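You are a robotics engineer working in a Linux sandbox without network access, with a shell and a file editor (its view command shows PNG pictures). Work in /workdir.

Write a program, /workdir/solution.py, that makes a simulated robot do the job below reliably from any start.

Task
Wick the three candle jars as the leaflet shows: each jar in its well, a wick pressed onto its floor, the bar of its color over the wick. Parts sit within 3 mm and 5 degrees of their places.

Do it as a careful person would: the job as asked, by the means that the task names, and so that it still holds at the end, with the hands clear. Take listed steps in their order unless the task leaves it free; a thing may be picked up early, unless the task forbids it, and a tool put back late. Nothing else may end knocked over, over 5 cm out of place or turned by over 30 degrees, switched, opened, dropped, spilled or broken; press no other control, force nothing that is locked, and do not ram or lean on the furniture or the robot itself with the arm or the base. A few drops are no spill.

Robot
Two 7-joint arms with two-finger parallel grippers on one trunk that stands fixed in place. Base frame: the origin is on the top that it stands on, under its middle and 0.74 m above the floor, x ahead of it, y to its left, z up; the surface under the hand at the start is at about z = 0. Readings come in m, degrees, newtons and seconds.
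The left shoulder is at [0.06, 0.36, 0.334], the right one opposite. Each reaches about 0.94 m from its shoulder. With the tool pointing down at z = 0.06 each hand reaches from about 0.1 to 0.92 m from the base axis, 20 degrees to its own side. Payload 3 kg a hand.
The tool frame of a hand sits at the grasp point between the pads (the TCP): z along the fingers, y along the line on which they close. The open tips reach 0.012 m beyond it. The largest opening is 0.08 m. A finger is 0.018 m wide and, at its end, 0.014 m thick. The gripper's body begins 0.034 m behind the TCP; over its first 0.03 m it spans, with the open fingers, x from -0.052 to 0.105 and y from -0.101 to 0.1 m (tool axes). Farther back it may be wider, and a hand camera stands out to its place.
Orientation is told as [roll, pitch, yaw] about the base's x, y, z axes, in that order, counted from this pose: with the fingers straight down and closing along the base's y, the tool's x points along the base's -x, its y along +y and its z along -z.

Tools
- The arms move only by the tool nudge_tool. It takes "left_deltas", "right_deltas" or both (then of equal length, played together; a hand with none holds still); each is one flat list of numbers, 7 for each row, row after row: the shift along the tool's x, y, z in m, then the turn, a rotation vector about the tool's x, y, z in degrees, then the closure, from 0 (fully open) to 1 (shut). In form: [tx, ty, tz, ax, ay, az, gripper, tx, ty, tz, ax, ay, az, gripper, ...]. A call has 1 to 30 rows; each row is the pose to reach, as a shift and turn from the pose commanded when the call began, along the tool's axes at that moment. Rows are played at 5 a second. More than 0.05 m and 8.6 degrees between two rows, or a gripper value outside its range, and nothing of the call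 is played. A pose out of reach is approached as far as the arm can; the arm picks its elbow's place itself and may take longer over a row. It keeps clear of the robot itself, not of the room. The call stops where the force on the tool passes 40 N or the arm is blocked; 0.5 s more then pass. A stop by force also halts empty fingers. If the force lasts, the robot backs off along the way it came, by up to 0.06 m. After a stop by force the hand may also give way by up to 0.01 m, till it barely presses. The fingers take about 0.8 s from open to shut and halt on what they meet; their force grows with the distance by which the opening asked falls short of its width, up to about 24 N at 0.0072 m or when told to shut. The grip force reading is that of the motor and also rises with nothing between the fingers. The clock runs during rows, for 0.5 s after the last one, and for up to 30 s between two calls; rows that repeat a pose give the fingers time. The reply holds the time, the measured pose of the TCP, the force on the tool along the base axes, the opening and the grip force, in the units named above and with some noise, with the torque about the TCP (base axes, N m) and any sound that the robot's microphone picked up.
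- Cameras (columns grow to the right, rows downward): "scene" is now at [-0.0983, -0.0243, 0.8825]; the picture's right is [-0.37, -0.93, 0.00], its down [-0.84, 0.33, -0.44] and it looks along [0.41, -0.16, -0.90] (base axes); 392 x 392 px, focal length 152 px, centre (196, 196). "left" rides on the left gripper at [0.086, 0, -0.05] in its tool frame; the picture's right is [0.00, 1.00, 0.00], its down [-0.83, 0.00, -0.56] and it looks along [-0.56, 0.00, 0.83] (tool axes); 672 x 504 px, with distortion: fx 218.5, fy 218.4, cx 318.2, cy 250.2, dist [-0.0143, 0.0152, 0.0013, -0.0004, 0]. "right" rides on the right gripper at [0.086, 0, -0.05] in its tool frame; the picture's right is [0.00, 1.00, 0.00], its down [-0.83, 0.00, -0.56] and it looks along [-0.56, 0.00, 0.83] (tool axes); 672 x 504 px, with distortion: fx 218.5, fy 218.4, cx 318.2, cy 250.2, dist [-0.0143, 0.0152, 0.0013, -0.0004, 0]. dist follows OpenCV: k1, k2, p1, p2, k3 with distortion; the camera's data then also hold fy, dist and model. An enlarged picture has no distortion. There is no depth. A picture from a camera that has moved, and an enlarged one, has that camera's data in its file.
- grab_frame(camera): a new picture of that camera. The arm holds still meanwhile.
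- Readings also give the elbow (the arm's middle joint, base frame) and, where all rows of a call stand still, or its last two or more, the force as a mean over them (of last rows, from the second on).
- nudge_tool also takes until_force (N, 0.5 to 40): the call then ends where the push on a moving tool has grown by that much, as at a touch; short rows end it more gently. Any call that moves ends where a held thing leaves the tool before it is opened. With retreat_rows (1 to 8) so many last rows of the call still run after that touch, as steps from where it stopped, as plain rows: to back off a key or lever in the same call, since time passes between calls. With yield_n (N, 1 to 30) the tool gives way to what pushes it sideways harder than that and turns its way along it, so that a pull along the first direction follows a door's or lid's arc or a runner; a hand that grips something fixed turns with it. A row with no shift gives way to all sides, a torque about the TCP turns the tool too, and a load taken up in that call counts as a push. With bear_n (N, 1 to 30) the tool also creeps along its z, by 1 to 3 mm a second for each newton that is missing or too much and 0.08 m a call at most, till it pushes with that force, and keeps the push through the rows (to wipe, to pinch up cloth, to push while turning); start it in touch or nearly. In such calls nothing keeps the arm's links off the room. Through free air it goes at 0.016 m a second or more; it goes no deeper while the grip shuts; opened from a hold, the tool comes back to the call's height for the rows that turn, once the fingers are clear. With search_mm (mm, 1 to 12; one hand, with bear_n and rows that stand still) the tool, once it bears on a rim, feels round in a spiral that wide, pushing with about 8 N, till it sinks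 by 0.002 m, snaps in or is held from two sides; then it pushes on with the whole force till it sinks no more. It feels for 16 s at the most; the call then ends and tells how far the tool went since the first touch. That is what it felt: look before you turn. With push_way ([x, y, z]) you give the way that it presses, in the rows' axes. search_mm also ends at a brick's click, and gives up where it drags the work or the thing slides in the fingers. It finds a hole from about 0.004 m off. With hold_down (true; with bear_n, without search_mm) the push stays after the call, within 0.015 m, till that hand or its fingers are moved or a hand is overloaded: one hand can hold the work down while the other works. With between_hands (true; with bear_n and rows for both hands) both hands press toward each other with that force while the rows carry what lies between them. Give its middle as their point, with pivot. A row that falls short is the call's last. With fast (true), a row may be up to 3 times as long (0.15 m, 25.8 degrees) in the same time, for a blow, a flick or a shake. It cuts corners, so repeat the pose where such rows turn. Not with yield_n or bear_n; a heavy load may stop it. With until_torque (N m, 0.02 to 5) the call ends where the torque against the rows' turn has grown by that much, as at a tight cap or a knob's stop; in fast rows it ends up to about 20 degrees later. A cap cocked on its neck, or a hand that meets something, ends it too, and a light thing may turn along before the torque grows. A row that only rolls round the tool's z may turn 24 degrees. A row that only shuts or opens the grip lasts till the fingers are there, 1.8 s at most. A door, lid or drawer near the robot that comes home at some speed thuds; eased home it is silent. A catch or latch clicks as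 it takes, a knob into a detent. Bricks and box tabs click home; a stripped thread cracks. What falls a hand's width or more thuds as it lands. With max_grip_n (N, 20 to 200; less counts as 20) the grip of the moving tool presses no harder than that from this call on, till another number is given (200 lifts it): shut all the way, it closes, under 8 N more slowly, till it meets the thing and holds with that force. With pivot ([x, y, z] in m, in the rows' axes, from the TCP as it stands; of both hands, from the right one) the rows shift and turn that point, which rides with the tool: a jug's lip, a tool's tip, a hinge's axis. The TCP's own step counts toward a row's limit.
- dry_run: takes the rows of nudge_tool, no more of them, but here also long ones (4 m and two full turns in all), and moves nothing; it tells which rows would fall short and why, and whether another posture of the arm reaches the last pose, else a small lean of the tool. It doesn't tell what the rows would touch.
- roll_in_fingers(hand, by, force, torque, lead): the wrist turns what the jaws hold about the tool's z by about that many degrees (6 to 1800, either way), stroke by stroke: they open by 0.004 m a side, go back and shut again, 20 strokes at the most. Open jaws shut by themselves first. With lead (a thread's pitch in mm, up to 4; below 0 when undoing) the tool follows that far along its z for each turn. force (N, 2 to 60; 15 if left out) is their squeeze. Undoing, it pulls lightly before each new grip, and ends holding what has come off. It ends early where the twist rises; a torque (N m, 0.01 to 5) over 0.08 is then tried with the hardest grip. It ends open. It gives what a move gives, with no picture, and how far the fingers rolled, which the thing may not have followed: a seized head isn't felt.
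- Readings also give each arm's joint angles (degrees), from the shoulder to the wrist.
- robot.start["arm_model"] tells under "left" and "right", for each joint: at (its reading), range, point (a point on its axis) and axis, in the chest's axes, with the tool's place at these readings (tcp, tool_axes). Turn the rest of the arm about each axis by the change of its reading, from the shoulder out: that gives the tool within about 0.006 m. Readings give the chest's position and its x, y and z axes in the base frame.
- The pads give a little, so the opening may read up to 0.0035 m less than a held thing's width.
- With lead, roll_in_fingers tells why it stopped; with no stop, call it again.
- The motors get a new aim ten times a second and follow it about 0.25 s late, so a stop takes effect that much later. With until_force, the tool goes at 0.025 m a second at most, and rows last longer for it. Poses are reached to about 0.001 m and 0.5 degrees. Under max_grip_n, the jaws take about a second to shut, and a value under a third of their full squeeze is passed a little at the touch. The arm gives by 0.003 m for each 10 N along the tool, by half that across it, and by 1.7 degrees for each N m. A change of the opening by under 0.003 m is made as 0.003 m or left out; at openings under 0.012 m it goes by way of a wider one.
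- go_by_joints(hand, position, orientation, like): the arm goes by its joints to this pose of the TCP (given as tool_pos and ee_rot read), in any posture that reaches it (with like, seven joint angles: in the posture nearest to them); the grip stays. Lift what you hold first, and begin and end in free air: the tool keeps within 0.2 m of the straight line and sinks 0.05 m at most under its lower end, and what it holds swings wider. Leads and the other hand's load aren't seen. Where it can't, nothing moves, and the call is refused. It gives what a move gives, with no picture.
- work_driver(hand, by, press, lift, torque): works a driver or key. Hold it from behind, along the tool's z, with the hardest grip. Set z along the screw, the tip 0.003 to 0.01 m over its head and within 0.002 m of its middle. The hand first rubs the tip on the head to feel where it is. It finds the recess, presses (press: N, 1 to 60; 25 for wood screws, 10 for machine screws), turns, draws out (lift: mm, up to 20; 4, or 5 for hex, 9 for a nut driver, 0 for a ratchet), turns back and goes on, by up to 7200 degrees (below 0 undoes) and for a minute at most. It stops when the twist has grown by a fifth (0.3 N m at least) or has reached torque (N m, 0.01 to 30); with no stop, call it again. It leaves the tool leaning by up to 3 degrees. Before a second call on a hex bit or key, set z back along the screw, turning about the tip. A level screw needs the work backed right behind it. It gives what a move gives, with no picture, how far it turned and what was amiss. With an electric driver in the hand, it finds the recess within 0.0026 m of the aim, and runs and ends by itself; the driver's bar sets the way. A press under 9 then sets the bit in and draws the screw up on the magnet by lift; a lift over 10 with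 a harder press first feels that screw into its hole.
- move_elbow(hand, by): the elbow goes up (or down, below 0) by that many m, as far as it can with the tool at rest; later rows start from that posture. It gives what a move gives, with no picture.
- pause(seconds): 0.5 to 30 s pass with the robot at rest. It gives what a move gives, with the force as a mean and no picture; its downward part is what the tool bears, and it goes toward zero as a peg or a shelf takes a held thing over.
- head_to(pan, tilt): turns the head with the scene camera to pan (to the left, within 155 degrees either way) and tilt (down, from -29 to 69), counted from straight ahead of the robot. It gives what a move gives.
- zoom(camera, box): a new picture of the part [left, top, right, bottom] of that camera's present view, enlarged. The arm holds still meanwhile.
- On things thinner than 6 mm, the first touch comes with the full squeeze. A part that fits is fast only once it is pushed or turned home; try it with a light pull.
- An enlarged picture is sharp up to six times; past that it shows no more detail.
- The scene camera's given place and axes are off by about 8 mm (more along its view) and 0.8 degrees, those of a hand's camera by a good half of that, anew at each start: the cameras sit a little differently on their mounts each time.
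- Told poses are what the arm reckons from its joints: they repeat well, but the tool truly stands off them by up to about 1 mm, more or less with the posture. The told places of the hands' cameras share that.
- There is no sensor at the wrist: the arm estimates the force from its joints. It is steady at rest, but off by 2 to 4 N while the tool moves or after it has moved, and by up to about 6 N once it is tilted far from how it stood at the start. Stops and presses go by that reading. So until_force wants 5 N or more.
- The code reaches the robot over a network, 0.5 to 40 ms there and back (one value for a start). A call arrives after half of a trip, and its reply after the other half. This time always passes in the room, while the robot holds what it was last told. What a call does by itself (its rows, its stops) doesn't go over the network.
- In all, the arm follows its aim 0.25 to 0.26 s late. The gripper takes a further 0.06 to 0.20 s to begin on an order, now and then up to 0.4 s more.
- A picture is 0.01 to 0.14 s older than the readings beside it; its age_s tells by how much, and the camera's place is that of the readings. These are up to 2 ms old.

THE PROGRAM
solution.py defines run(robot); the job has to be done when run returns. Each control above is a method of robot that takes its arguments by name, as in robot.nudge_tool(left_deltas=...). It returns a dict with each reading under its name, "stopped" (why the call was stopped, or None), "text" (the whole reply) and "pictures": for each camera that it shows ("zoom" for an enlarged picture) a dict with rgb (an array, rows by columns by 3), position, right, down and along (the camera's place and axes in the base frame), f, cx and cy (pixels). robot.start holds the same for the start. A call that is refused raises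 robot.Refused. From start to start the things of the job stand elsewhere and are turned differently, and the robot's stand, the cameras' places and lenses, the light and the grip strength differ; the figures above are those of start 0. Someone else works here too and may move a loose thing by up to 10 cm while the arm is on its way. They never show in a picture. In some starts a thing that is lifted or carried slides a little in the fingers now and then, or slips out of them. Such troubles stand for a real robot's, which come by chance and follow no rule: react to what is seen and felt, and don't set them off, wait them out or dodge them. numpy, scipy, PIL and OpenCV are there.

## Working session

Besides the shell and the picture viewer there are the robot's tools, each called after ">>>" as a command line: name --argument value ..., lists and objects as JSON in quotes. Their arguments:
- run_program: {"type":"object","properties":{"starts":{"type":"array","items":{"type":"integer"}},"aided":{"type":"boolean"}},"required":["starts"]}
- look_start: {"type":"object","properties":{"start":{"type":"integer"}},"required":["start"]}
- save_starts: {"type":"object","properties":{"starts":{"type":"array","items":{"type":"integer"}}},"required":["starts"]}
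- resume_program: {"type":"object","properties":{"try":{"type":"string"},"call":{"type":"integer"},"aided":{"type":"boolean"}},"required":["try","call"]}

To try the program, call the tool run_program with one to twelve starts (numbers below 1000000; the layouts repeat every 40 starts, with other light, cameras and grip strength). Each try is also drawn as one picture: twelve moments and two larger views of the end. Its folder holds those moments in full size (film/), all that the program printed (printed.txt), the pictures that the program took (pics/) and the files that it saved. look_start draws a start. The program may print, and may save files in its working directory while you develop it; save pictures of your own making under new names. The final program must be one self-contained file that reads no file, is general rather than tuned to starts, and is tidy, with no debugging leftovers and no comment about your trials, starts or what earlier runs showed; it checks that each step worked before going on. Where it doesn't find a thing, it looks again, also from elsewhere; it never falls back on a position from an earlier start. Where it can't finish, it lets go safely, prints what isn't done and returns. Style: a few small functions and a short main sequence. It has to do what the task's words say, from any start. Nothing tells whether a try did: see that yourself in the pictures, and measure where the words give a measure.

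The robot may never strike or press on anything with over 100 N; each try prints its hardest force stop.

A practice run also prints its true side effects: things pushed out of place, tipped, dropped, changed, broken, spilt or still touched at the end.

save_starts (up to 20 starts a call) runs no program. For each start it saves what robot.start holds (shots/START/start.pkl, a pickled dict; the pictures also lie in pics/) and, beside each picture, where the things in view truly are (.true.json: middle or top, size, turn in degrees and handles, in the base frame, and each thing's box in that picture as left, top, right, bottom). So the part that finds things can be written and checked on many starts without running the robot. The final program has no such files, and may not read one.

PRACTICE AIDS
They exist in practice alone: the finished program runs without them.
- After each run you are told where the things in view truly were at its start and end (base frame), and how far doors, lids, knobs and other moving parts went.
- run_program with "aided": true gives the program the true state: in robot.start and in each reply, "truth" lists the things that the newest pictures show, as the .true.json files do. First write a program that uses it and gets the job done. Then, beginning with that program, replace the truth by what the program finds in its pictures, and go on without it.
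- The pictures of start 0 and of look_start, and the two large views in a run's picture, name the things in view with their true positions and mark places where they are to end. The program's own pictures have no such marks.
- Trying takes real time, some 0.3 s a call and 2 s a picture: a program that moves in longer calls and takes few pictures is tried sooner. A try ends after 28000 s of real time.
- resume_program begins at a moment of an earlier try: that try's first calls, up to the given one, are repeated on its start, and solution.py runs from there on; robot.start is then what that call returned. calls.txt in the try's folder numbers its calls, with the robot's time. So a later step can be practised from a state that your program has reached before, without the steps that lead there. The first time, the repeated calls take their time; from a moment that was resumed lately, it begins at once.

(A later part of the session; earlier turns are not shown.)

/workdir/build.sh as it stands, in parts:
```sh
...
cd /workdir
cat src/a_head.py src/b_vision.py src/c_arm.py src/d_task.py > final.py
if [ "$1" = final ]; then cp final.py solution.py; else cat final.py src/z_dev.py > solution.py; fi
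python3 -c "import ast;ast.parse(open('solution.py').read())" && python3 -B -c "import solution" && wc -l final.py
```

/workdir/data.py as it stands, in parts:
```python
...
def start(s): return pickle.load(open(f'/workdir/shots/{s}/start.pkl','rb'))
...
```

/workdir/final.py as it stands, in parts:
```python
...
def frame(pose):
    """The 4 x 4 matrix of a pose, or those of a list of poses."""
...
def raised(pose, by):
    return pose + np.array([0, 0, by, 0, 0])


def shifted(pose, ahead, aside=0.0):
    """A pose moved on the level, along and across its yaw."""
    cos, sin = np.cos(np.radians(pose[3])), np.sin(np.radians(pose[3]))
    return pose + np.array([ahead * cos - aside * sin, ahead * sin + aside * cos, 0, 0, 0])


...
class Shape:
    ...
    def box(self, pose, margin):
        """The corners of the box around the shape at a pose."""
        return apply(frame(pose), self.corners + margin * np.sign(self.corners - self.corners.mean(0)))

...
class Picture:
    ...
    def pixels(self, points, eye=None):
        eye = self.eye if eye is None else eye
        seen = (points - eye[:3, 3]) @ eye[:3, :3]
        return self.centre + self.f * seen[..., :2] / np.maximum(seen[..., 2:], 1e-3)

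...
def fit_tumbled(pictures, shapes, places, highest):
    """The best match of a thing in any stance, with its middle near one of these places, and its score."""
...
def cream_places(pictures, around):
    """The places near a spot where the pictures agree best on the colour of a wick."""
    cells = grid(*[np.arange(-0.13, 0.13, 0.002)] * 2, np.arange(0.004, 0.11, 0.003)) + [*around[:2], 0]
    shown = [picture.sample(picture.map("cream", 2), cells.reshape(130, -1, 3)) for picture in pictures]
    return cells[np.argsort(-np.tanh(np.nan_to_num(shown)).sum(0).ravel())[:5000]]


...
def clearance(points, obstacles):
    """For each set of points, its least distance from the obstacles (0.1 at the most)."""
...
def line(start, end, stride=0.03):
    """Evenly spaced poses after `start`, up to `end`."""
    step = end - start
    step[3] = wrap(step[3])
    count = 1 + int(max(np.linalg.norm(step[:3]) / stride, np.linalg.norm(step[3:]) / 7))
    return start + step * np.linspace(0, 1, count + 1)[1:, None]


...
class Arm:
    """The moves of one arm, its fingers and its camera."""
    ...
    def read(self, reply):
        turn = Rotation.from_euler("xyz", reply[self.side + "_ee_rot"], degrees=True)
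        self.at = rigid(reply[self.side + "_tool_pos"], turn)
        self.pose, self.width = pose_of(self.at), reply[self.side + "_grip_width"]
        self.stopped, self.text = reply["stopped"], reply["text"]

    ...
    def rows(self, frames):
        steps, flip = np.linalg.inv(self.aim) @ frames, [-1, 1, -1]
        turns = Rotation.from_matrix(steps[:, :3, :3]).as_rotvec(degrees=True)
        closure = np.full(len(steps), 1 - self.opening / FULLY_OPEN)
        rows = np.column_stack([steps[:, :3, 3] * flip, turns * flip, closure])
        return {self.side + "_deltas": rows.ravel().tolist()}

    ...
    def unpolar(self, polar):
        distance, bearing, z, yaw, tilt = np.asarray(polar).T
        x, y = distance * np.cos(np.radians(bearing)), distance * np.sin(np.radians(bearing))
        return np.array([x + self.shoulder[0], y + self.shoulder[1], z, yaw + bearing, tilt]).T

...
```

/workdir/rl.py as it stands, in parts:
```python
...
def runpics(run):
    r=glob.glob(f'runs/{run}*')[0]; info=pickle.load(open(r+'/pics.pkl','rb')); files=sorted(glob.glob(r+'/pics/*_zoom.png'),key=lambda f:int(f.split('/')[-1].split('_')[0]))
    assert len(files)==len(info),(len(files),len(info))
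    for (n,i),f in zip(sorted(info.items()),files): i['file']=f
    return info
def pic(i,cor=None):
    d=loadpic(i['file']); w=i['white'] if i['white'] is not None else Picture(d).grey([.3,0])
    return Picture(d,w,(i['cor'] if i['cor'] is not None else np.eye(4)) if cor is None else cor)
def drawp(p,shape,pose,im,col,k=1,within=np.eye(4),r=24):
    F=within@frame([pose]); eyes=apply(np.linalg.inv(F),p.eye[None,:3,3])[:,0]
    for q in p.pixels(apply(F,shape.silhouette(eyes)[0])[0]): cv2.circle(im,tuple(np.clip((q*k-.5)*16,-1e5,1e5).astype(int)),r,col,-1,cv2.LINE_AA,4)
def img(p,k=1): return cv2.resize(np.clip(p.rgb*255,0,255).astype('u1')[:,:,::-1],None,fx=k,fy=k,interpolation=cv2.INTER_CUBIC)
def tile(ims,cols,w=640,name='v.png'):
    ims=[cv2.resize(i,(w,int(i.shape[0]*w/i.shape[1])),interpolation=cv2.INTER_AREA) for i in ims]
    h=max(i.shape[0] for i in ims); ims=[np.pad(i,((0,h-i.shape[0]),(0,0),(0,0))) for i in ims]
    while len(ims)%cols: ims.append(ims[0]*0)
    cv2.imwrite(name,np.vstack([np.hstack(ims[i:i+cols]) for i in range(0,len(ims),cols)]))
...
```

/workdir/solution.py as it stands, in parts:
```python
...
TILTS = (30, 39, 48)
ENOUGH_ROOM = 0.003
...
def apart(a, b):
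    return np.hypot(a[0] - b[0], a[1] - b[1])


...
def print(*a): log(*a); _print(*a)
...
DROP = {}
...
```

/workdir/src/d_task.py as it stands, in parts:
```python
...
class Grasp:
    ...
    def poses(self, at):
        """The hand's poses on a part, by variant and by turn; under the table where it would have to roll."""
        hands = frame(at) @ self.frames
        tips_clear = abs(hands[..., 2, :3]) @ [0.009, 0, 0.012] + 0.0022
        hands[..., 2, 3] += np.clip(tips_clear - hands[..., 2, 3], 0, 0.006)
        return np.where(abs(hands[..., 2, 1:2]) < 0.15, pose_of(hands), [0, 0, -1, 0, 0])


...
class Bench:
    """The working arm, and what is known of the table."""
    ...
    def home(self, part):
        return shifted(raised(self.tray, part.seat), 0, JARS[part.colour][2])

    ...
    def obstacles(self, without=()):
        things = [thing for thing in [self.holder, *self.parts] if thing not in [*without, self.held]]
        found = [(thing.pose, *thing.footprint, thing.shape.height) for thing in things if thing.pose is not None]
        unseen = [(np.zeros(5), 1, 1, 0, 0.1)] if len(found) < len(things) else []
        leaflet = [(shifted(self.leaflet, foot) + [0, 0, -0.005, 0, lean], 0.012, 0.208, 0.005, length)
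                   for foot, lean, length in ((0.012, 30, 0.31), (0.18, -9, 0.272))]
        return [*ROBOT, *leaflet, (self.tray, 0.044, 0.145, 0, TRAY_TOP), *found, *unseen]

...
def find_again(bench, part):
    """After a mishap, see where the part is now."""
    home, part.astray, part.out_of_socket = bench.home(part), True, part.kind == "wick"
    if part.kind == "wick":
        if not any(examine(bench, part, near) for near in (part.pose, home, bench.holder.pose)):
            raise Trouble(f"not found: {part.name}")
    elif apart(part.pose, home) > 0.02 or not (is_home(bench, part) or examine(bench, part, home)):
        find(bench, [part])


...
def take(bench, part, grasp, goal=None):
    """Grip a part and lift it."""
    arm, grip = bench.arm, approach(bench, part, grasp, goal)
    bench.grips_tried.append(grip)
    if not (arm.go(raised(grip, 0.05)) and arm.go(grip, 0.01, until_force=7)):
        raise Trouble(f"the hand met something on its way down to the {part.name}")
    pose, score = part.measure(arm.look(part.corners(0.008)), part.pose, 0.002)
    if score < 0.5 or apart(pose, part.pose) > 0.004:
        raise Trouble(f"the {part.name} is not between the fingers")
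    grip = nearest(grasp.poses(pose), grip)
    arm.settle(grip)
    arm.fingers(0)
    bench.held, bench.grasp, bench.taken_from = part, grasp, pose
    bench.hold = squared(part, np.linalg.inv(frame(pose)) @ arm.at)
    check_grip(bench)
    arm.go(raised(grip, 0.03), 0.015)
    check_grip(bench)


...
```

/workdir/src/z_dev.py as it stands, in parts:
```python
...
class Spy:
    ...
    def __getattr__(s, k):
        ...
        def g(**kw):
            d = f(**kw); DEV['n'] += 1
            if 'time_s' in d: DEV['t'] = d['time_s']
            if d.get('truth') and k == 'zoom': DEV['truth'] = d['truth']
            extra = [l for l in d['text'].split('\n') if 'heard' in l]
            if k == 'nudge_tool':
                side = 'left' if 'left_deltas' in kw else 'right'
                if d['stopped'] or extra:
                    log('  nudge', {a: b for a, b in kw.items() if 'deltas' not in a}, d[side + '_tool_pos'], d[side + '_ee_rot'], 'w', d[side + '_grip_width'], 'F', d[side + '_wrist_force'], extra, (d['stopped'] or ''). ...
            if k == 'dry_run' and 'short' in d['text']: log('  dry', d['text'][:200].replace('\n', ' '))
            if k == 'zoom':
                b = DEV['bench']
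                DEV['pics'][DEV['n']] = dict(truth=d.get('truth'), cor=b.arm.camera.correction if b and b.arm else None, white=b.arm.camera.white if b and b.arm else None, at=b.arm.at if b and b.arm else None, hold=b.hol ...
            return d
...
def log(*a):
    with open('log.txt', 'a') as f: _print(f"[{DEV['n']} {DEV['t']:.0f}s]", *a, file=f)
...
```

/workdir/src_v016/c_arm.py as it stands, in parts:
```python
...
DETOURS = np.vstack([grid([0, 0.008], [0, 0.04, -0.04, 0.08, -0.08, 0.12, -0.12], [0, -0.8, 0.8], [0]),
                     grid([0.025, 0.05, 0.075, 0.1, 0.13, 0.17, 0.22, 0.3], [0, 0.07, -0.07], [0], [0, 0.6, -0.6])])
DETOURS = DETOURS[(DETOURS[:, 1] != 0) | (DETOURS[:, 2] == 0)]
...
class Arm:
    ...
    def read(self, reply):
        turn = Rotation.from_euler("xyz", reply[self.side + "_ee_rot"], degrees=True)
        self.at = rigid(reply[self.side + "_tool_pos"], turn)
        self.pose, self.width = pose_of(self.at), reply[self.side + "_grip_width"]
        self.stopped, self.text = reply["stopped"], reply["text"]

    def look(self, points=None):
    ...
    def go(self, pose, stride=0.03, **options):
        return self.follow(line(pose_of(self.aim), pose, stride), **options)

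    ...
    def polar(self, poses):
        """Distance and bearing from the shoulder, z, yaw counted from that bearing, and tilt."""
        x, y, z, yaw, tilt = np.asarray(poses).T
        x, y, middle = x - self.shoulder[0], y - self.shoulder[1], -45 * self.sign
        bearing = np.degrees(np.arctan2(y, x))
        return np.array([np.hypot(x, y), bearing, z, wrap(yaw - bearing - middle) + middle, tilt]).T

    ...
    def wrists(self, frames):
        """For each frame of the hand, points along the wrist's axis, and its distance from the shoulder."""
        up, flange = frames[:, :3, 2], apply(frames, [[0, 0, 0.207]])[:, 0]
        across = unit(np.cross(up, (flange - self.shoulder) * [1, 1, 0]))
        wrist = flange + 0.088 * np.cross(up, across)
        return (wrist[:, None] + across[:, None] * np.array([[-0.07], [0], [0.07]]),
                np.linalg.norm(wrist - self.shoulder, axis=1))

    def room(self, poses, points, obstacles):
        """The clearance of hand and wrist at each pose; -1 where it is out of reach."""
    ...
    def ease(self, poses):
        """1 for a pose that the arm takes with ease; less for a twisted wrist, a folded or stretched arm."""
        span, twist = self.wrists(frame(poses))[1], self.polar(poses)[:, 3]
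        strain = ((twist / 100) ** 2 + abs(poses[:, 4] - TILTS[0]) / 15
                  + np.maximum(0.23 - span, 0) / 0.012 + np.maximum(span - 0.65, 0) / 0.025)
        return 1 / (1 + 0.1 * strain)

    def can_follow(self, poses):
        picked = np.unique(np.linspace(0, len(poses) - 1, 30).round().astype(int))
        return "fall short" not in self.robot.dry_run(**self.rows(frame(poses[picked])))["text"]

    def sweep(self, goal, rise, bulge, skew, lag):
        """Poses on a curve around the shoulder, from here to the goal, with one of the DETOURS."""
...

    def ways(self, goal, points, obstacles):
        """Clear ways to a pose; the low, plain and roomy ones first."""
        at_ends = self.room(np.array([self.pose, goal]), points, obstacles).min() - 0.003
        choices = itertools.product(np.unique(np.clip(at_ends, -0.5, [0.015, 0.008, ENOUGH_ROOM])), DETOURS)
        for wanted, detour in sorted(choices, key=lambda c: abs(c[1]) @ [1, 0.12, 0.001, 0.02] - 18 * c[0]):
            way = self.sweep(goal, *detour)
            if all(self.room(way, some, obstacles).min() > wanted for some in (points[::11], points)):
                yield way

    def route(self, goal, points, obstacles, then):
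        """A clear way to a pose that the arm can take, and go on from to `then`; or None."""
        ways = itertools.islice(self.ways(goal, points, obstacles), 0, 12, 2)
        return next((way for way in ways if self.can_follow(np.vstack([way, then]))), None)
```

```bash
cd /workdir; cat final.py > solution.py; cat >> solution.py <<'E'

np.set_printoptions(precision=3, suppress=True, linewidth=200)
def run(robot):
    print(robot.start.keys())
    arm = Arm.__new__(Arm); arm.robot, arm.side, arm.sign = robot, 'left', 1
    arm.shoulder = np.array([0.06, 0.36, 0.334]); arm.opening = 0.08
    d = robot.pause(seconds=0.5); arm.read(d); arm.aim = arm.at
    print(arm.pose, d['left_joint angles'], d['left_elbow'])
    p = arm.pose
    for name, way in dict(down=line(p, raised(p, -0.12)), up=line(p, raised(p, 0.15)), out=line(p, shifted(p, 0.1)),
            tilt=line(p, p + [0, 0, 0, 0, 60]), tiltl=line(p, p + [0, 0, 0, 80, 60]), tiltr=line(p, p + [0, 0, 0, -80, 60]),
            yawl=np.vstack([line(p, p + [0, 0, 0, 80, 0]), line(p + [0, 0, 0, 80, 0], p + [0, 0, 0, 80, 60])]),
            yawr=np.vstack([line(p, p + [0, 0, 0, -80, 0]), line(p + [0, 0, 0, -80, 0], p + [0, 0, 0, -80, 60])]),
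            uptilt=np.vstack([line(p, raised(p, 0.15)), line(raised(p, 0.15), p + [0, 0, 0.15, 0, 60])])).items():
        print(name, robot.dry_run(**arm.rows(frame(way)))['text'][:600])
    rest = arm.unpolar([0.33, -35, 0.3, 0, 30]); print(rest)
    try:
        d = robot.go_by_joints(hand='left', position=list(rest[:3]), orientation=[0, rest[4], rest[3]], like=[-35, 0, 0, 130, 0, 70, 0])
        print(d['text'])
    except robot.Refused as e: print('refused', e)
E
python3 -B -c "import solution"
```

```text
(no output)
```

>>> resume_program --try "019_start6" --call 226 --aided true

```text
start 6: the program ran to its end; ended at 305 s after 11 calls; force stops 0; side effects: none; picture: runs/020_start6/film.png
truly, at the start (base frame, m): orange candle jar middle [0.375, 0.181, 0.023], turned 17.0 degrees; orange centering bar middle [0.055, -0.15, 0.008], turned 50.0 degrees; green candle jar middle [0.488, 0.271, 0.029], turned -95.0 degrees; green centering bar middle [0.209, -0.151, 0.008], turned 63.0 degrees; blue candle jar middle [0.307, 0.493, 0.035], turned 79.0 degrees; blue centering bar middle [0.26, 0.073, 0.008], turned -107.0 degrees; leaflet middle [0.609, 0.1, 0.133], turned -121.0 degrees
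truly, at the end (base frame, m): orange candle jar middle [0.345, 0.328, 0.033], turned 47.0 degrees; orange centering bar middle [0.055, -0.15, 0.008], turned 50.0 degrees; green candle jar middle [0.281, 0.264, 0.039], turned -128.0 degrees; green centering bar middle [0.209, -0.151, 0.008], turned 63.0 degrees; blue candle jar middle [0.212, 0.196, 0.045], turned 22.0 degrees; blue centering bar middle [0.26, 0.073, 0.008], turned -107.0 degrees; wick middle [0.281, 0.264, 0.063], turned -100.0 degrees; wick middle [0.347, 0.175, 0.006], turned -101.0 degrees; wick middle [0.117, -0.075, 0.052], turned -143.0 degrees; leaflet middle [0.609, 0.1, 0.133], turned -121.0 degrees; wick holder middle [0.161, -0.042, 0.007], turned -143.0 degrees
dict_keys(['stopped', 'text', 'time_s', 'left_tool_pos', 'left_ee_rot', 'left_wrist_force', 'left_wrist_torque', 'left_grip_width', 'left_grasp_force', 'left_joint angles', 'left_elbow', 'right_tool_pos', 'right_ee_rot', 'right_wrist_force', 'right_wrist_torque', 'right_grip_width', 'right_grasp_force', 'right_joint angles', 'right_elbow', "left joints allow a turn about the tool's z of", 'chest position', 'chest axes', 'head pan, tilt', 'truth', 'pictures', 'arm_model'])
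[  0.337   0.178   0.26  -12.45  -30.1  ] [38.1, -20.2, 13.2, 152.6, 147.8, -26.7, -114.6] [0.0219, 0.366, 0.6581]
down every row is in reach
up left hand would fall short: row 2, 3, 4, 5 (row 2: joint 5, 6 at its end (1 is at the shoulder); short by 0.011 m and 0.0 degrees; another posture of the arm reaches the last pose)
out every row is in reach
tilt left hand would fall short: row 2, 3, 4, 5, 6, 7, 8, 9 (row 2: joint 5, 6 at its end (1 is at the shoulder); short by 0.001 m and 4.0 degrees; another posture of the arm reaches the last pose)
tiltl left hand would fall short: row 3, 4, 5, 6, 7, 8, 9, 10, 11, 12, 13, 14, 15 (row 3: joint 5, 6 at its end (1 is at the shoulder); short by 0.002 m and 8.0 degrees; another posture of the arm reaches the last pose)
tiltr left hand would fall short: row 4, 5, 6, 7, 8, 9, 10, 11, 12, 13, 14, 15 (row 4: joint 5, 6 at its end (1 is at the shoulder); short by 0.002 m and 8.0 degrees; another posture of the arm reaches the last pose)
yawl left hand would fall short: row 5, 6, 7, 8, 9, 10, 11, 12, 13, 14, 15, 16, 17, 18, 19, 20, 21 (row 5: joint 5, 6 at its end (1 is at the shoulder); short by 0.002 m and 7.0 degrees; another posture of the arm reaches the last pose)
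yawr left hand would fall short: row 11, 12, 13, 14, 15, 16, 17, 18, 19, 20, 21 (row 11: joint 6, 7 at its end (1 is at the shoulder); short by 0.002 m and 8.0 degrees; another posture of the arm reaches the last pose)
uptilt left hand would fall short: row 2, 3, 4, 5, 6, 7, 8, 9, 10, 11, 12, 13, 14 (row 2: joint 5, 6 at its end (1 is at the shoulder); short by 0.011 m and 0.0 degrees; another posture of the arm reaches the last pose)
[  0.33    0.171   0.3   -35.     30.   ]
refused it found no way there; nothing moved
```

```bash
cd /workdir; cat final.py > solution.py; cat >> solution.py <<'E'

np.set_printoptions(precision=3, suppress=True, linewidth=200)
def run(robot):
    arm = Arm.__new__(Arm); arm.robot, arm.side, arm.sign = robot, 'left', 1
    arm.shoulder = np.array([0.06, 0.36, 0.334]); arm.opening = 0.08
    d = robot.pause(seconds=0.5); arm.read(d); arm.aim = arm.at
    print(arm.pose, d['left_joint angles'], d['left_elbow'])
    p = arm.pose
    for rest, like in ((arm.unpolar([0.33, -35, 0.3, 0, 30]), [35, 0, 0, 130, 0, 70, 0]), (arm.unpolar([0.33, -35, 0.26, 0, 0]), [35, 0, 0, 130, 0, 40, 0]), (arm.unpolar([0.33, -35, 0.4, 0, 30]), [35, 0, 0, 130, 0, 70, 0]), (arm.unpolar([0.33, -35, 0.3, 0, 30]), None)):
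      try:
        d = robot.go_by_joints(hand='left', position=list(rest[:3]), orientation=[0, rest[4], rest[3]], **(dict(like=like) if like else {}))
        print(rest, like, d['text']); break
      except robot.Refused as e: print('refused', rest, like, e)
E
python3 -B -c "import solution"
```

```text
(no output)
```

>>> resume_program --try "019_start6" --call 226

```text
start 6: the program ran to its end; ended at 309 s after 2 calls; force stops 0; side effects: none; picture: runs/021_start6/film.png
truly, at the start (base frame, m): orange candle jar middle [0.375, 0.181, 0.023], turned 17.0 degrees; orange centering bar middle [0.055, -0.15, 0.008], turned 50.0 degrees; green candle jar middle [0.488, 0.271, 0.029], turned -95.0 degrees; green centering bar middle [0.209, -0.151, 0.008], turned 63.0 degrees; blue candle jar middle [0.307, 0.493, 0.035], turned 79.0 degrees; blue centering bar middle [0.26, 0.073, 0.008], turned -107.0 degrees; leaflet middle [0.609, 0.1, 0.133], turned -121.0 degrees
truly, at the end (base frame, m): orange candle jar middle [0.345, 0.328, 0.033], turned 47.0 degrees; orange centering bar middle [0.055, -0.15, 0.008], turned 50.0 degrees; green candle jar middle [0.281, 0.264, 0.039], turned -128.0 degrees; green centering bar middle [0.209, -0.151, 0.008], turned 63.0 degrees; blue candle jar middle [0.212, 0.196, 0.045], turned 22.0 degrees; blue centering bar middle [0.26, 0.073, 0.008], turned -107.0 degrees; wick middle [0.281, 0.264, 0.063], turned -100.0 degrees; wick middle [0.347, 0.175, 0.006], turned -101.0 degrees; wick middle [0.117, -0.075, 0.052], turned -143.0 degrees; leaflet middle [0.609, 0.1, 0.133], turned -121.0 degrees; wick holder middle [0.161, -0.042, 0.007], turned -143.0 degrees
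[  0.337   0.178   0.26  -12.45  -30.1  ] [38.1, -20.2, 13.2, 152.6, 147.8, -26.7, -114.6] [0.0219, 0.366, 0.6581]
[  0.33    0.171   0.3   -35.     30.   ] [35, 0, 0, 130, 0, 70, 0] time_s: 309.2
left_tool_pos: [0.3307, 0.1705, 0.3005]
left_ee_rot: [0.0, 29.9, -35.2]
left_wrist_force: [0.4, -3.3, 1.1]
left_wrist_torque: [0.1, -0.3, -0.2]
left_grip_width: 0.0129
left_grasp_force: 0.1
left_joint angles: [32.4, -16.6, 2.5, 139.1, 0.5, 87.4, -0.7]
left_elbow: [0.0489, 0.3632, 0.66]
right_tool_pos: [0.2503, -0.3097, 0.6606]
right_ee_rot: [0.0, 0.1, 0.0]
right_wrist_force: [0.1, -0.1, -0.1]
right_wrist_torque: [0.08, -0.09, -0.05]
right_grip_width: 0.08
right_grasp_force: 0.1
right_joint angles: [29.4, -49.1, -5.0, 108.7, -4.3, 120.3, 23.9]
right_elbow: [-0.0982, -0.457, 0.6031]
chest position: [-0.0, -0.0001, 0.3342]
chest axes: [[1.0, 0.0, 0.0], [0.0, 1.0, 0.0], [0.0, 0.0, 1.0]]
head pan, tilt: [14.3, 67.1]
```

```bash
cd /workdir; python3 - <<'E'
import re
p='src/c_arm.py'; s=open(p).read()
s=s.replace('''        self.stopped, self.text = reply["stopped"], reply["text"]
''','''        self.stopped, self.text, self.joints = reply["stopped"], reply["text"], reply[self.side + "_joint angles"]
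''')
s=s.replace('''        """1 for a pose that the arm takes with ease; less for a twisted wrist, a folded or stretched arm."""
        span, twist = self.wrists(frame(poses))[1], self.polar(poses)[:, 3]
        strain = ((twist / 100) ** 2 + abs(poses[:, 4] - TILTS[0]) / 15
''','''        """1 for a pose that the arm takes with ease; less for a twisted or straight wrist, a folded or long arm."""
        span, twist = self.wrists(frame(poses))[1], self.polar(poses)[:, 3]
        outward = -np.sin(np.radians(poses[:, 4])) * np.cos(np.radians(twist))
        strain = ((twist / 100) ** 2 + abs(poses[:, 4] - TILTS[0]) / 15 + np.maximum(outward, 0) / 0.1
''')
old=s[s.index('    def ways('):s.index('    def route(')]
new='''    def ways(self, goal, points, obstacles):
        """Clear ways to a pose, the low, plain and roomy ones first; near its ends a way may be as tight as they."""
        ends, choices = np.array([self.pose, goal]), itertools.product((0.015, 0.008, ENOUGH_ROOM), DETOURS)
        at_ends = np.maximum(self.room(ends, points, obstacles), [-1, -ENOUGH_ROOM]) - 0.003
        for wanted, detour in sorted(choices, key=lambda c: abs(c[1]) @ [1, 0.12, 0.001, 0.02] - 18 * c[0]):
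            way = self.sweep(goal, *detour)
            near = np.linalg.norm(way[:, None, :3] - ends[:, :3], axis=2) < 0.08
            needed = np.where(near, np.minimum(at_ends, wanted), wanted).min(1)
            if all((self.room(way, some, obstacles) > needed).all() for some in (points[::11], points)):
                yield way

'''
s=s.replace(old,new)
s+='''
    def unwind(self):
        """Where the wrist has flipped over and cannot go on, rise and return to the usual posture."""
        rest = self.unpolar([0.3, -45 * self.sign, 0.35, 0, TILTS[0]])
        for _ in range(5):
            if abs(self.joints[4]) < 100 or self.can_follow(self.sweep(rest, 0, 0, 0, 0)):
                return
            self.go(np.r_[self.pose[:2], rest[2], self.pose[3:]])
            with contextlib.suppress(self.robot.Refused):
                self.read(self.robot.go_by_joints(hand=self.side, position=rest[:3].tolist(), orientation=[
                    0, rest[4], rest[3]], like=[-rest[3], -15, 0, 140, 0, 90, 0]))
                self.aim = self.at
'''
open(p,'w').write(s)
p='src/d_task.py'; s=open(p).read()
s=s.replace('''    home, part.astray, part.out_of_socket = bench.home(part), True, part.kind == "wick"
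''','''    home, part.astray, part.out_of_socket = bench.home(part), True, part.kind == "wick"
    bench.arm.unwind()
''')
s=s.replace("if score < 0.5 or apart(pose, part.pose) > 0.004:","if score < 0.35 or apart(pose, part.pose) > 0.004:")
open(p,'w').write(s)
E
python3 - <<'E'
import pickle
s=pickle.load(open('/workdir/shots/0/start.pkl','rb'))
print(s['left_joint angles'],s['right_joint angles'], s['right_tool_pos'])
E
./build.sh; cat >> solution.py <<'E'
DROP.update({'green wick': (0.13,0,0), 'orange wick': (0.15,0.12,-60), 'blue wick': (0.0,0.0,0), 'orange bar': (0.13,0.07,-58), 'green bar': (0.13,0.16,-58)})
E
```

```text
[38.1, 8.1, 3.3, 120.4, -0.6, 51.6, 41.8] [-20.7, -21.7, 2.4, 155.9, 1.2, 45.8, -19.4] [0.4209, -0.4802, 0.2423]
1189 final.py
```

```bash
cd /workdir; python3 - <<'E'
p='src/c_arm.py'; s=open(p).read()
s=s.replace('''                self.read(self.robot.go_by_joints(hand=self.side, position=rest[:3].tolist(), orientation=[
                    0, rest[4], rest[3]], like=[-rest[3], -15, 0, 140, 0, 90, 0]))
''','''                self.read(self.robot.go_by_joints(hand=self.side, position=rest[:3].tolist(),
                                                  orientation=[0, rest[4], rest[3]], like=[45, -15, 0, 140, 0, 90, 0]))
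''')
open(p,'w').write(s)
p='src/z_dev.py'; s=open(p).read()
s=s.replace("            if k == 'dry_run' and","            if k == 'go_by_joints': log('BY JOINTS', d[kw['hand'] + '_joint angles'])\n            if k == 'dry_run' and")
open(p,'w').write(s)
E
./build.sh; cat >> solution.py <<'E'
DROP.update({'green wick': (0.13,0,0), 'orange wick': (0.15,0.12,-60), 'blue wick': (0.0,0.0,0), 'orange bar': (0.13,0.07,-58), 'green bar': (0.13,0.16,-58)})
E
```

```text
1189 final.py
```

>>> run_program --starts '[6,10]' --aided true

```text
start 6: the program ran to its end; ended at 391 s after 308 calls; force stops 0; side effects: none; picture: runs/022_start6/film.png
truly, at the start (base frame, m): orange candle jar middle [0.375, 0.181, 0.023], turned 17.0 degrees; orange centering bar middle [0.055, -0.15, 0.008], turned 50.0 degrees; green candle jar middle [0.488, 0.271, 0.029], turned -95.0 degrees; green centering bar middle [0.209, -0.151, 0.008], turned 63.0 degrees; blue candle jar middle [0.307, 0.493, 0.035], turned 79.0 degrees; blue centering bar middle [0.26, 0.073, 0.008], turned -107.0 degrees; leaflet middle [0.609, 0.1, 0.133], turned -121.0 degrees
truly, at the end (base frame, m): orange candle jar middle [0.344, 0.328, 0.033], turned 22.0 degrees; orange centering bar middle [0.055, -0.15, 0.008], turned 50.0 degrees; green candle jar middle [0.281, 0.264, 0.039], turned -110.0 degrees; green centering bar middle [0.209, -0.151, 0.008], turned 63.0 degrees; blue candle jar middle [0.213, 0.195, 0.045], turned -10.0 degrees; blue centering bar middle [0.26, 0.073, 0.008], turned -107.0 degrees; wick middle [0.281, 0.264, 0.063], turned -112.0 degrees; wick middle [0.345, 0.173, 0.006], turned -100.0 degrees; wick middle [0.213, 0.195, 0.064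], turned -108.0 degrees; leaflet middle [0.609, 0.1, 0.133], turned -121.0 degrees
Trying again: the orange jar is not in the fingers.
Trying again: the arm was held up on its way (dropped).
Trying again: the arm was held up on its way (dropped).
Trying again: the arm was held up on its way (dropped).
Trying again: the blue wick does not keep its place.
Stopped: too many mishaps with the orange wick. Not done: orange wick, blue wick, orange bar, green bar, blue bar

start 10: the program ran to its end; ended at 274 s after 212 calls; force stops 0; side effects: none; picture: runs/022_start10/film.png
truly, at the start (base frame, m): orange candle jar middle [0.338, -0.114, 0.023], turned 15.0 degrees; orange centering bar middle [0.547, -0.328, 0.008], turned 62.0 degrees; green candle jar middle [0.257, 0.077, 0.029], turned -177.0 degrees; green centering bar middle [0.697, -0.562, 0.008], turned 100.0 degrees; blue candle jar middle [0.378, -0.207, 0.035], turned -44.0 degrees; blue centering bar middle [0.366, -0.504, 0.008], turned 25.0 degrees; wick middle [0.543, -0.449, 0.052], turned -74.0 degrees; wick middle [0.558, -0.501, 0.052], turned -74.0 degrees; wick middle [0.573, -0.554, 0.052], turned -74.0 degrees; leaflet middle [0.569, -0.064, 0.133], turned -29.0 degrees; wick holder middle [0.558, -0.501, 0.007], turned -74.0 degrees
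truly, at the end (base frame, m): orange candle jar middle [0.238, -0.221, 0.033], turned 15.0 degrees; orange centering bar middle [0.547, -0.328, 0.008], turned 62.0 degrees; green candle jar middle [0.302, -0.285, 0.039], turned 122.0 degrees; green centering bar middle [0.697, -0.562, 0.008], turned 100.0 degrees; blue candle jar middle [0.37, -0.353, 0.045], turned -75.0 degrees; blue centering bar middle [0.366, -0.504, 0.008], turned 25.0 degrees; wick middle [0.543, -0.449, 0.052], turned -74.0 degrees; wick middle [0.393, -0.255, 0.006], turned -77.0 degrees; wick middle [0.302, -0.285, 0.063], turned -73.0 degrees; wick holder middle [0.558, -0.501, 0.007], turned -74.0 degrees
Trying again: the arm was held up on its way (dropped).
Trying again: the green wick is not between the fingers.
Trying again: the arm was held up on its way (dropped).
Stopped: the arm was held up on its way (None). Not done: orange wick, blue wick, orange bar, green bar, blue bar
```

```bash
cd /workdir; for r in 022_start6 022_start10; do echo == $r; grep -v "hold slide\|calib\|force on the tool\|seated" runs/$r/log.txt | awk '/DROPPED/{f=1} f' | sed 's/  */ /g; s/ hold \[.*//' | cut -c1-200 | awk '/dry/{n++; if(n>2) next} !/dry/{n=0} {print}' | head -60; done
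```

```text
== 022_start6
[149 197s] DROPPED green wick [ 0.3504 0.155 0.1471 -42.0353 30.0602]
[149 197s] Trying again: the arm was held up on its way (dropped).
[160 211s] examined True green wick [ 0.3497 0.1557 0. 50.2754 0. ] views 3 score 0.72 e[-1.3 0.7 -0.8]
[164 221s] survey [0.3497 0.1563 0.1421] wick holder e[-0.4 0.8 0. ]y0.2 | blue bar e[-0.5 0.7 -0.5]y-0.0 | orange wick e[-191.7 -197.6 5.2]
[168 224s] survey [0.4423 0.0902 0.2198] wick holder e[-1. 0.9 -0. ]y-0.1 | green bar e[-1.2 1.5 -0.5]y-0.8 | blue bar e[-1. 0.4 -0.5]y-0.2 | green wick e[-1.9 0.7 -0.8] | orange wick e[-193.2 -196.9 
[172 228s] survey [0.3491 0.1561 0.1419] wick holder e[-0.7 0.9 0. ]y0.2 | blue bar e[-0.9 0.5 -0.5]y-0.1 | green wick e[-1.4 0.4 -0.8] | orange wick e[-192. -197.9 5.2]
[172 228s] grip green wick [ 0.3496 0.1554 0.082 -39.7246 30. ] polar [ 0.3545 -35.24 0.082 -4.4846 30. ] merit 0.013997184918645194
[181 237s] taken green wick [ 0.3492 0.1552 0.0297 -39.4997 0.0998] score 0.38 e[-1.7 0.1 29. ] w 0.0027
[196 256s] survey [ 0.1599 -0.0432 0.1487] wick holder e[-0.4 0.9 0. ]y0.1 | orange bar e[-0.8 0.9 -0.5]y-0.5 | blue bar e[-0.9 0.4 -0.5]y0.2 | orange wick e[-0.1 0.9 -0.8] | blue wick e[-0.6 0.2 -0.8
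[196 256s] grip orange wick [ 0.1609 -0.0411 0.088 -30. 30. ] polar [ 0.4136 -75.8748 0.088 45.8748 30. ] merit 0.013711443363072739
[202 262s] taken orange wick [ 0.1611 -0.0411 0.0354 -30.1009 0. ] score 0.83 e[ 0.1 0.9 28.7] w 0.0025
[208 272s] DROPPED orange wick [ 0.3369 0.1783 0.12 -12.4678 -30.2998]
[208 272s] Trying again: the arm was held up on its way (dropped).
[211 274s] dry left hand would fall short: row 3, 4, 5, 6, 7, 8, 9, 10, 11, 12, 13, 14 (row 3: joint 3, 6 at its end (1 is at the shoulder); short by 0.011 m and 5.0 degrees; another posture of the ar
[213 280s] BY JOINTS [43.5, -24.8, 1.4, 139.0, 0.3, 95.7, -0.4]
[222 289s] examined True orange wick [ 0.3889 0.1635 0.01 166.561 94.6795] views 3 score 0.69 e[0. 1. 0.4] TILT 95
[222 289s] attempt open orange wick 0.001
[222 289s] attempt open orange wick -0.001
[227 301s] survey [ 0.1162 -0.0749 0.1489] wick holder e[-0.3 0.9 -0. ]y0.0 | blue bar e[-0.7 0.4 -0.5]y-0.1 | orange wick e[-0.4 0.8 0.4] TILT 95 | blue wick e[-228.4 -247.6 45.2] TILT 95
[227 301s] grip blue wick [ 0.1166 -0.0746 0.088 -90. 30. ] polar [ 0.4383 -82.5736 0.088 -7.4264 30. ] merit 0.01399228312027324
[233 309s] taken blue wick [ 0.1169 -0.0745 0.0364 -90.0502 0. ] score 0.87 e[-0.1 0.5 29.7] w 0.0027
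[239 317s] DROPPED blue wick [ 0.2111 0.1959 0.193 -49.6599 29.9 ]
[239 317s] Trying again: the arm was held up on its way (dropped).
[250 328s] examined True blue wick [ 0.2726 0.1862 0.01 -8.85 94.3762] views 3 score 0.48 e[-27.8 6.2 0.6] TILT 95
[255 337s] survey [0.3374 0.1759 0.0769] blue bar e[-1.2 0.6 -0.5]y-0.2 | orange wick e[-0.9 0.9 0.4] TILT 95
[260 341s] survey [0.3604 0.1141 0.2204] wick holder e[-0.8 1. -0. ]y0.0 | orange bar e[-1.1 1.2 -0.5]y-0.6 | green bar e[-1. 1.7 -0.5]y-0.3 | blue bar e[-0.6 1. -0.5]y-0.1 | orange wick e[-6.2 2.2 0.
[265 345s] survey [ 0.1563 -0.0006 0.2211] wick holder e[-0.9 0.6 0. ]y-0.3 | orange bar e[-0.6 0.8 -0.5]y-1.5 | green bar e[-1. 1.3 -0.5]y0.5 | blue bar e[-0.6 0.4 -0.5]y-0.1 | orange wick e[-7.1 2.2
[270 349s] survey [0.3366 0.1764 0.0769] blue bar e[-1.1 0.5 -0.5]y-0.2 | orange wick e[-7.1 2.2 0.4] TILT 95
[275 353s] survey [0.3592 0.1148 0.2204] wick holder e[-0.8 0.6 0. ]y0.0 | orange bar e[-0.8 0.9 -0.5]y-0.9 | green bar e[-1.2 0.9 -0.5]y-0.5 | blue bar e[-0.7 0.4 -0.5]y-0.1 | orange wick e[-4.9 1.4 
[280 357s] survey [ 0.1564 -0.0002 0.2202] wick holder e[-0.7 1. 0. ]y-0.2 | orange bar e[-0.8 0.9 -0.5]y-1.0 | green bar e[-1.1 1. -0.5]y0.2 | blue bar e[-0.8 0.5 -0.5]y-0.1 | orange wick e[-0.6 1. 0
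[285 361s] survey [0.3498 0.1735 0.0765] blue bar e[-1.1 0.7 -0.5]y-0.3 | orange wick e[-1.4 1.3 0.4] TILT 95
[290 365s] survey [0.3748 0.1139 0.2206] wick holder e[-0.7 0.9 -0. ]y-0.1 | orange bar e[-1.2 1.1 -0.5]y0.0 | green bar e[-1.2 1.3 -0.5]y-0.5 | blue bar e[-0.9 0.7 -0.5]y-0.2 | orange wick e[-5.6 1.8
[295 369s] survey [ 0.156 -0.0002 0.2199] wick holder e[-0.9 0.9 -0. ]y-0.2 | orange bar e[-1.3 0.8 -0.5]y-1.1 | green bar e[-1.3 0.9 -0.5]y-0.3 | blue bar e[-1. 0.5 -0.5]y-0.3 | orange wick e[-1.3 0.
[295 369s] Trying again: the blue wick does not keep its place.
[306 382s] examined True blue wick [ 0.3888 0.1635 0.01 166.7173 94.7746] views 3 score 0.69 e[-0.1 0.9 0.3] TILT 95
[306 382s] attempt open blue wick -0.003
[306 382s] attempt open orange wick -0.003
[306 382s] attempt open orange wick -0.003
[306 382s] attempt open orange wick -0.003
[306 382s] attempt open blue wick -0.003
[306 382s] attempt open blue wick -0.003
[306 382s] attempt open blue wick -0.003
[306 382s] attempt open orange wick -0.003
[306 382s] attempt open orange wick -0.003
[306 382s] attempt open orange wick -0.003
[306 382s] attempt open blue wick -0.003
[306 382s] attempt open blue wick -0.003
[306 382s] attempt open blue wick -0.003
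[306 382s] attempt open orange wick -0.003
[306 382s] attempt open orange wick -0.003
[306 382s] attempt open orange wick -0.003
[306 382s] attempt open blue wick -0.003
[306 382s] attempt open blue wick -0.003
[306 382s] attempt open blue wick -0.003
[306 382s] Stopped: too many mishaps with the orange wick. Not done: orange wick, blue wick, orange bar, green bar, blue bar
[308 391s] end real 643 s, cpu 99 s
== 022_start10
[117 144s] DROPPED green wick [ 0.4184 -0.344 0.2173 1.7274 29.8756]
[117 144s] Trying again: the arm was held up on its way (dropped).
[128 155s] examined True green wick [ 0.4171 -0.3446 0.024 44.2991 0. ] views 3 score 0.73 e[ 0.1 -0.6 -0.7]
[132 165s] survey [ 0.4168 -0.3451 0.1659] orange bar e[ 1.4 -0.7 -0.5]y0.6 | blue bar e[-0.2 -1. -0.5]y0.2 | green wick e[ 2.8 -0.2 -0.7] | orange wick e[ 2.2 -3.2 -0.8]
[132 165s] grip green wick [ 0.4198 -0.3442 0.106 -0.7009 30. ] polar [ 0.3601 2.5173 0.106 -3.2183 30. ] merit 0.013998550130946473
[135 170s] Trying again: the green wick is not between the fingers.
[146 180s] examined True green wick [ 0.4173 -0.3444 0.0243 -104.5692 -0. ] views 3 score 0.74 e[ 0.3 -0.4 -0.5]
[150 189s] survey [ 0.4172 -0.3443 0.1664] wick holder e[ 0.1 -1. -0. ]y-0.5 | green bar e[-1.1 -0.7 -0.5]y0.2 | blue bar e[-0.3 -0.8 -0.5]y0.1 | green wick e[ 0.5 -0.3 -0.5] | orange wick e[ 1.3 -2.9
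[150 189s] grip green wick [ 0.4175 -0.3443 0.1063 30.4308 30. ] polar [ 0.3578 2.5157 0.1063 27.915 30. ] merit 0.013891748687029509
[156 196s] taken green wick [ 0.4199 -0.3426 0.0551 30.5509 0. ] score 0.62 e[ 2.9 1.4 30.3] w 0.002
[171 215s] survey [ 0.559 -0.5048 0.1473] wick holder e[ 0.3 -1.7 -0. ]y-0.6 | orange bar e[ 0.9 -1.7 -0.5]y-0.3 | green bar e[-0.3 -1.7 -0.5]y-0.3 | blue bar e[-0.3 -1. -0.5]y0.4 | orange wick e[ 0.2
[171 215s] grip orange wick [ 0.5582 -0.5029 0.088 -15. 30. ] polar [ 0.5183 -16.0063 0.088 1.0063 30. ] merit 0.013999858244752908
[177 222s] taken orange wick [ 0.5569 -0.5025 0.0358 -14.7509 0.1002] score 0.82 e[-1.1 -1.5 29.1] w 0.0023
[183 234s] DROPPED orange wick [ 0.383 -0.2628 0.12 20.6651 -29.8592]
[183 234s] Trying again: the arm was held up on its way (dropped).
[194 244s] examined False orange wick [ 0.383 -0.2628 0. 20.6651 -0. ] views 3 score 0.39 e[-10. -7.8 39.2] TILT 95
[203 258s] examined False orange wick [ 0.383 -0.2628 0. 20.6651 -0. ] views 3 score 0.35 e[-10. -7.8 39.2] TILT 95
[204 258s] dry right hand would fall short: row 28, 29, 30 (row 28: joint 1 at its end (1 is at the shoulder); short by 0.025 m and 2.0 degrees; another posture of the arm reaches the last pose)
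[205 258s] dry right hand would fall short: row 28, 29, 30 (row 28: joint 1 at its end (1 is at the shoulder); short by 0.022 m and 2.0 degrees; another posture of the arm reaches the last pose)
[210 272s] Stopped: the arm was held up on its way (None). Not done: orange wick, blue wick, orange bar, green bar, blue bar
[212 274s] end real 457 s, cpu 64 s
```

```bash
cd /workdir; cat t30.py; python3 - <<'E'
from rl import *
for r in ('022_start6','022_start10'):
    print(r,[k for k in runpics(r) if k>140])
E
python3 t30.py 022_start10:188,191,194,196,200,203
```

```text
from rl import *
import sys
ims=[]
for a in sys.argv[1:]:
    r,ks=a.split(':'); I=runpics(r)
    for k in ks.split(','): k=min(I,key=lambda n:abs(n-int(k))); im=img(pic(I[k])); cv2.putText(im,f'{r} {k}',(5,20),0,.6,(0,0,255),2); ims.append(im)
tile(ims,min(len(ims),4 if len(ims)>6 else 3),480 if len(ims)>6 else 560)
022_start6 [154, 157, 160, 163, 164, 167, 168, 171, 172, 175, 184, 187, 196, 199, 216, 219, 222, 226, 227, 230, 244, 247, 250, 253, 254, 255, 258, 259, 260, 263, 264, 265, 268, 269, 270, 273, 274, 275, 278, 279, 280, 283, 284, 285, 288, 289, 290, 293, 294, 295, 300, 303, 306]
022_start10 [143, 146, 149, 150, 153, 159, 162, 171, 174, 188, 191, 194, 197, 200, 203]
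```

View /workdir/v.png

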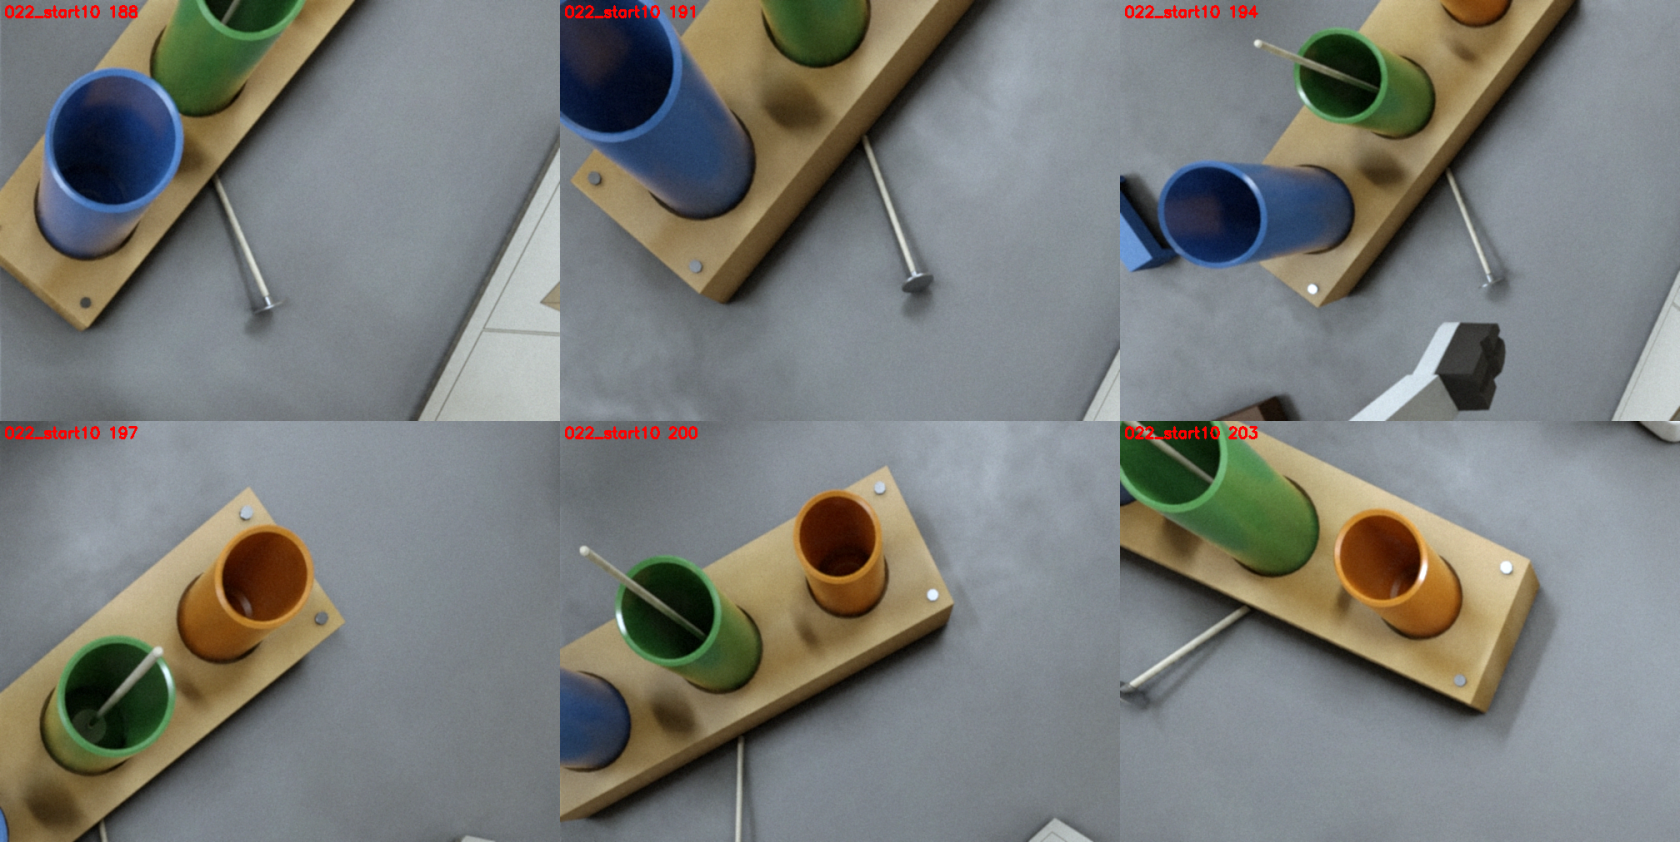

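```bash
cd /workdir; cat > t37.py <<'E'
from rl import *
import sys,time
def case(run,ks,near,name='wick'):
    I=runpics(run); P=[pic(I[k]) for k in ks]; T=[t for k in ks for t in I[k]['truth'] if t['name']==name]
    t=min(T,key=lambda t:apart(t['centre'],near)); print(run,ks,t['centre'],t['yaw'],t['tilt'])
    b=Bench(None); b.tray=I[ks[0]]['tray']; b.leaflet=np.array([2,0,0,0,0.])
    for j in b.jars: j.pose=b.home(j)
    for w in b.wicks+b.bars: w.pose=np.array([2,2,0,0,0.])
    b.holder.pose=np.array([2,2,0,0,0.])
    for w in b.wicks[:DONE]: w.pose=b.home(w)
    part=b.wicks[DONE]
    places=cream_places(P,near); places=places[clearance(places[:,None],b.obstacles([part]))>0.003][:300]
    pose,score=fit_tumbled(P,(part.patch,part.tumbled),places,0.08)
    print(' fit',pose,score,part.shape.box(pose,0).mean(0),[[round(float(p.score(s,[pose],.0012)[0]),2) for s in (part.patch,part.tumbled)] for p in P])
    ims=[]
    for p in P:
        im=img(p); drawp(p,part.tumbled,pose,im,(0,0,255))
        for q in p.pixels(places): cv2.circle(im,tuple(q.astype(int)),1,(0,255,0),-1)
        ims.append(im)
    return ims
DONE=1
ims=case('022_start10',[188,191,194],[.383,-.263])
ims+=case('022_start6',[244,247,250],[.211,.196])
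tile(ims,3,560)
E
python3 t37.py
```

```text
022_start10 [188, 191, 194] [0.393, -0.255, 0.006] -77.0 95
 fit [  0.3824  -0.3276   0.0111 136.1707 -24.6948] 0.4100583 [ 0.3961 -0.3408  0.0524] [[0.75, 0.65], [0.0, 0.54], [0.05, 0.47]]
022_start6 [244, 247, 250] [0.213, 0.195, 0.064] -108.0 0
 fit [  0.3879   0.1634   0.0102 -13.736  -94.9391] 0.58199215 [0.3439 0.1742 0.0063] [[0.69, 0.79], [0.65, 0.72], [0.37, 0.28]]
```

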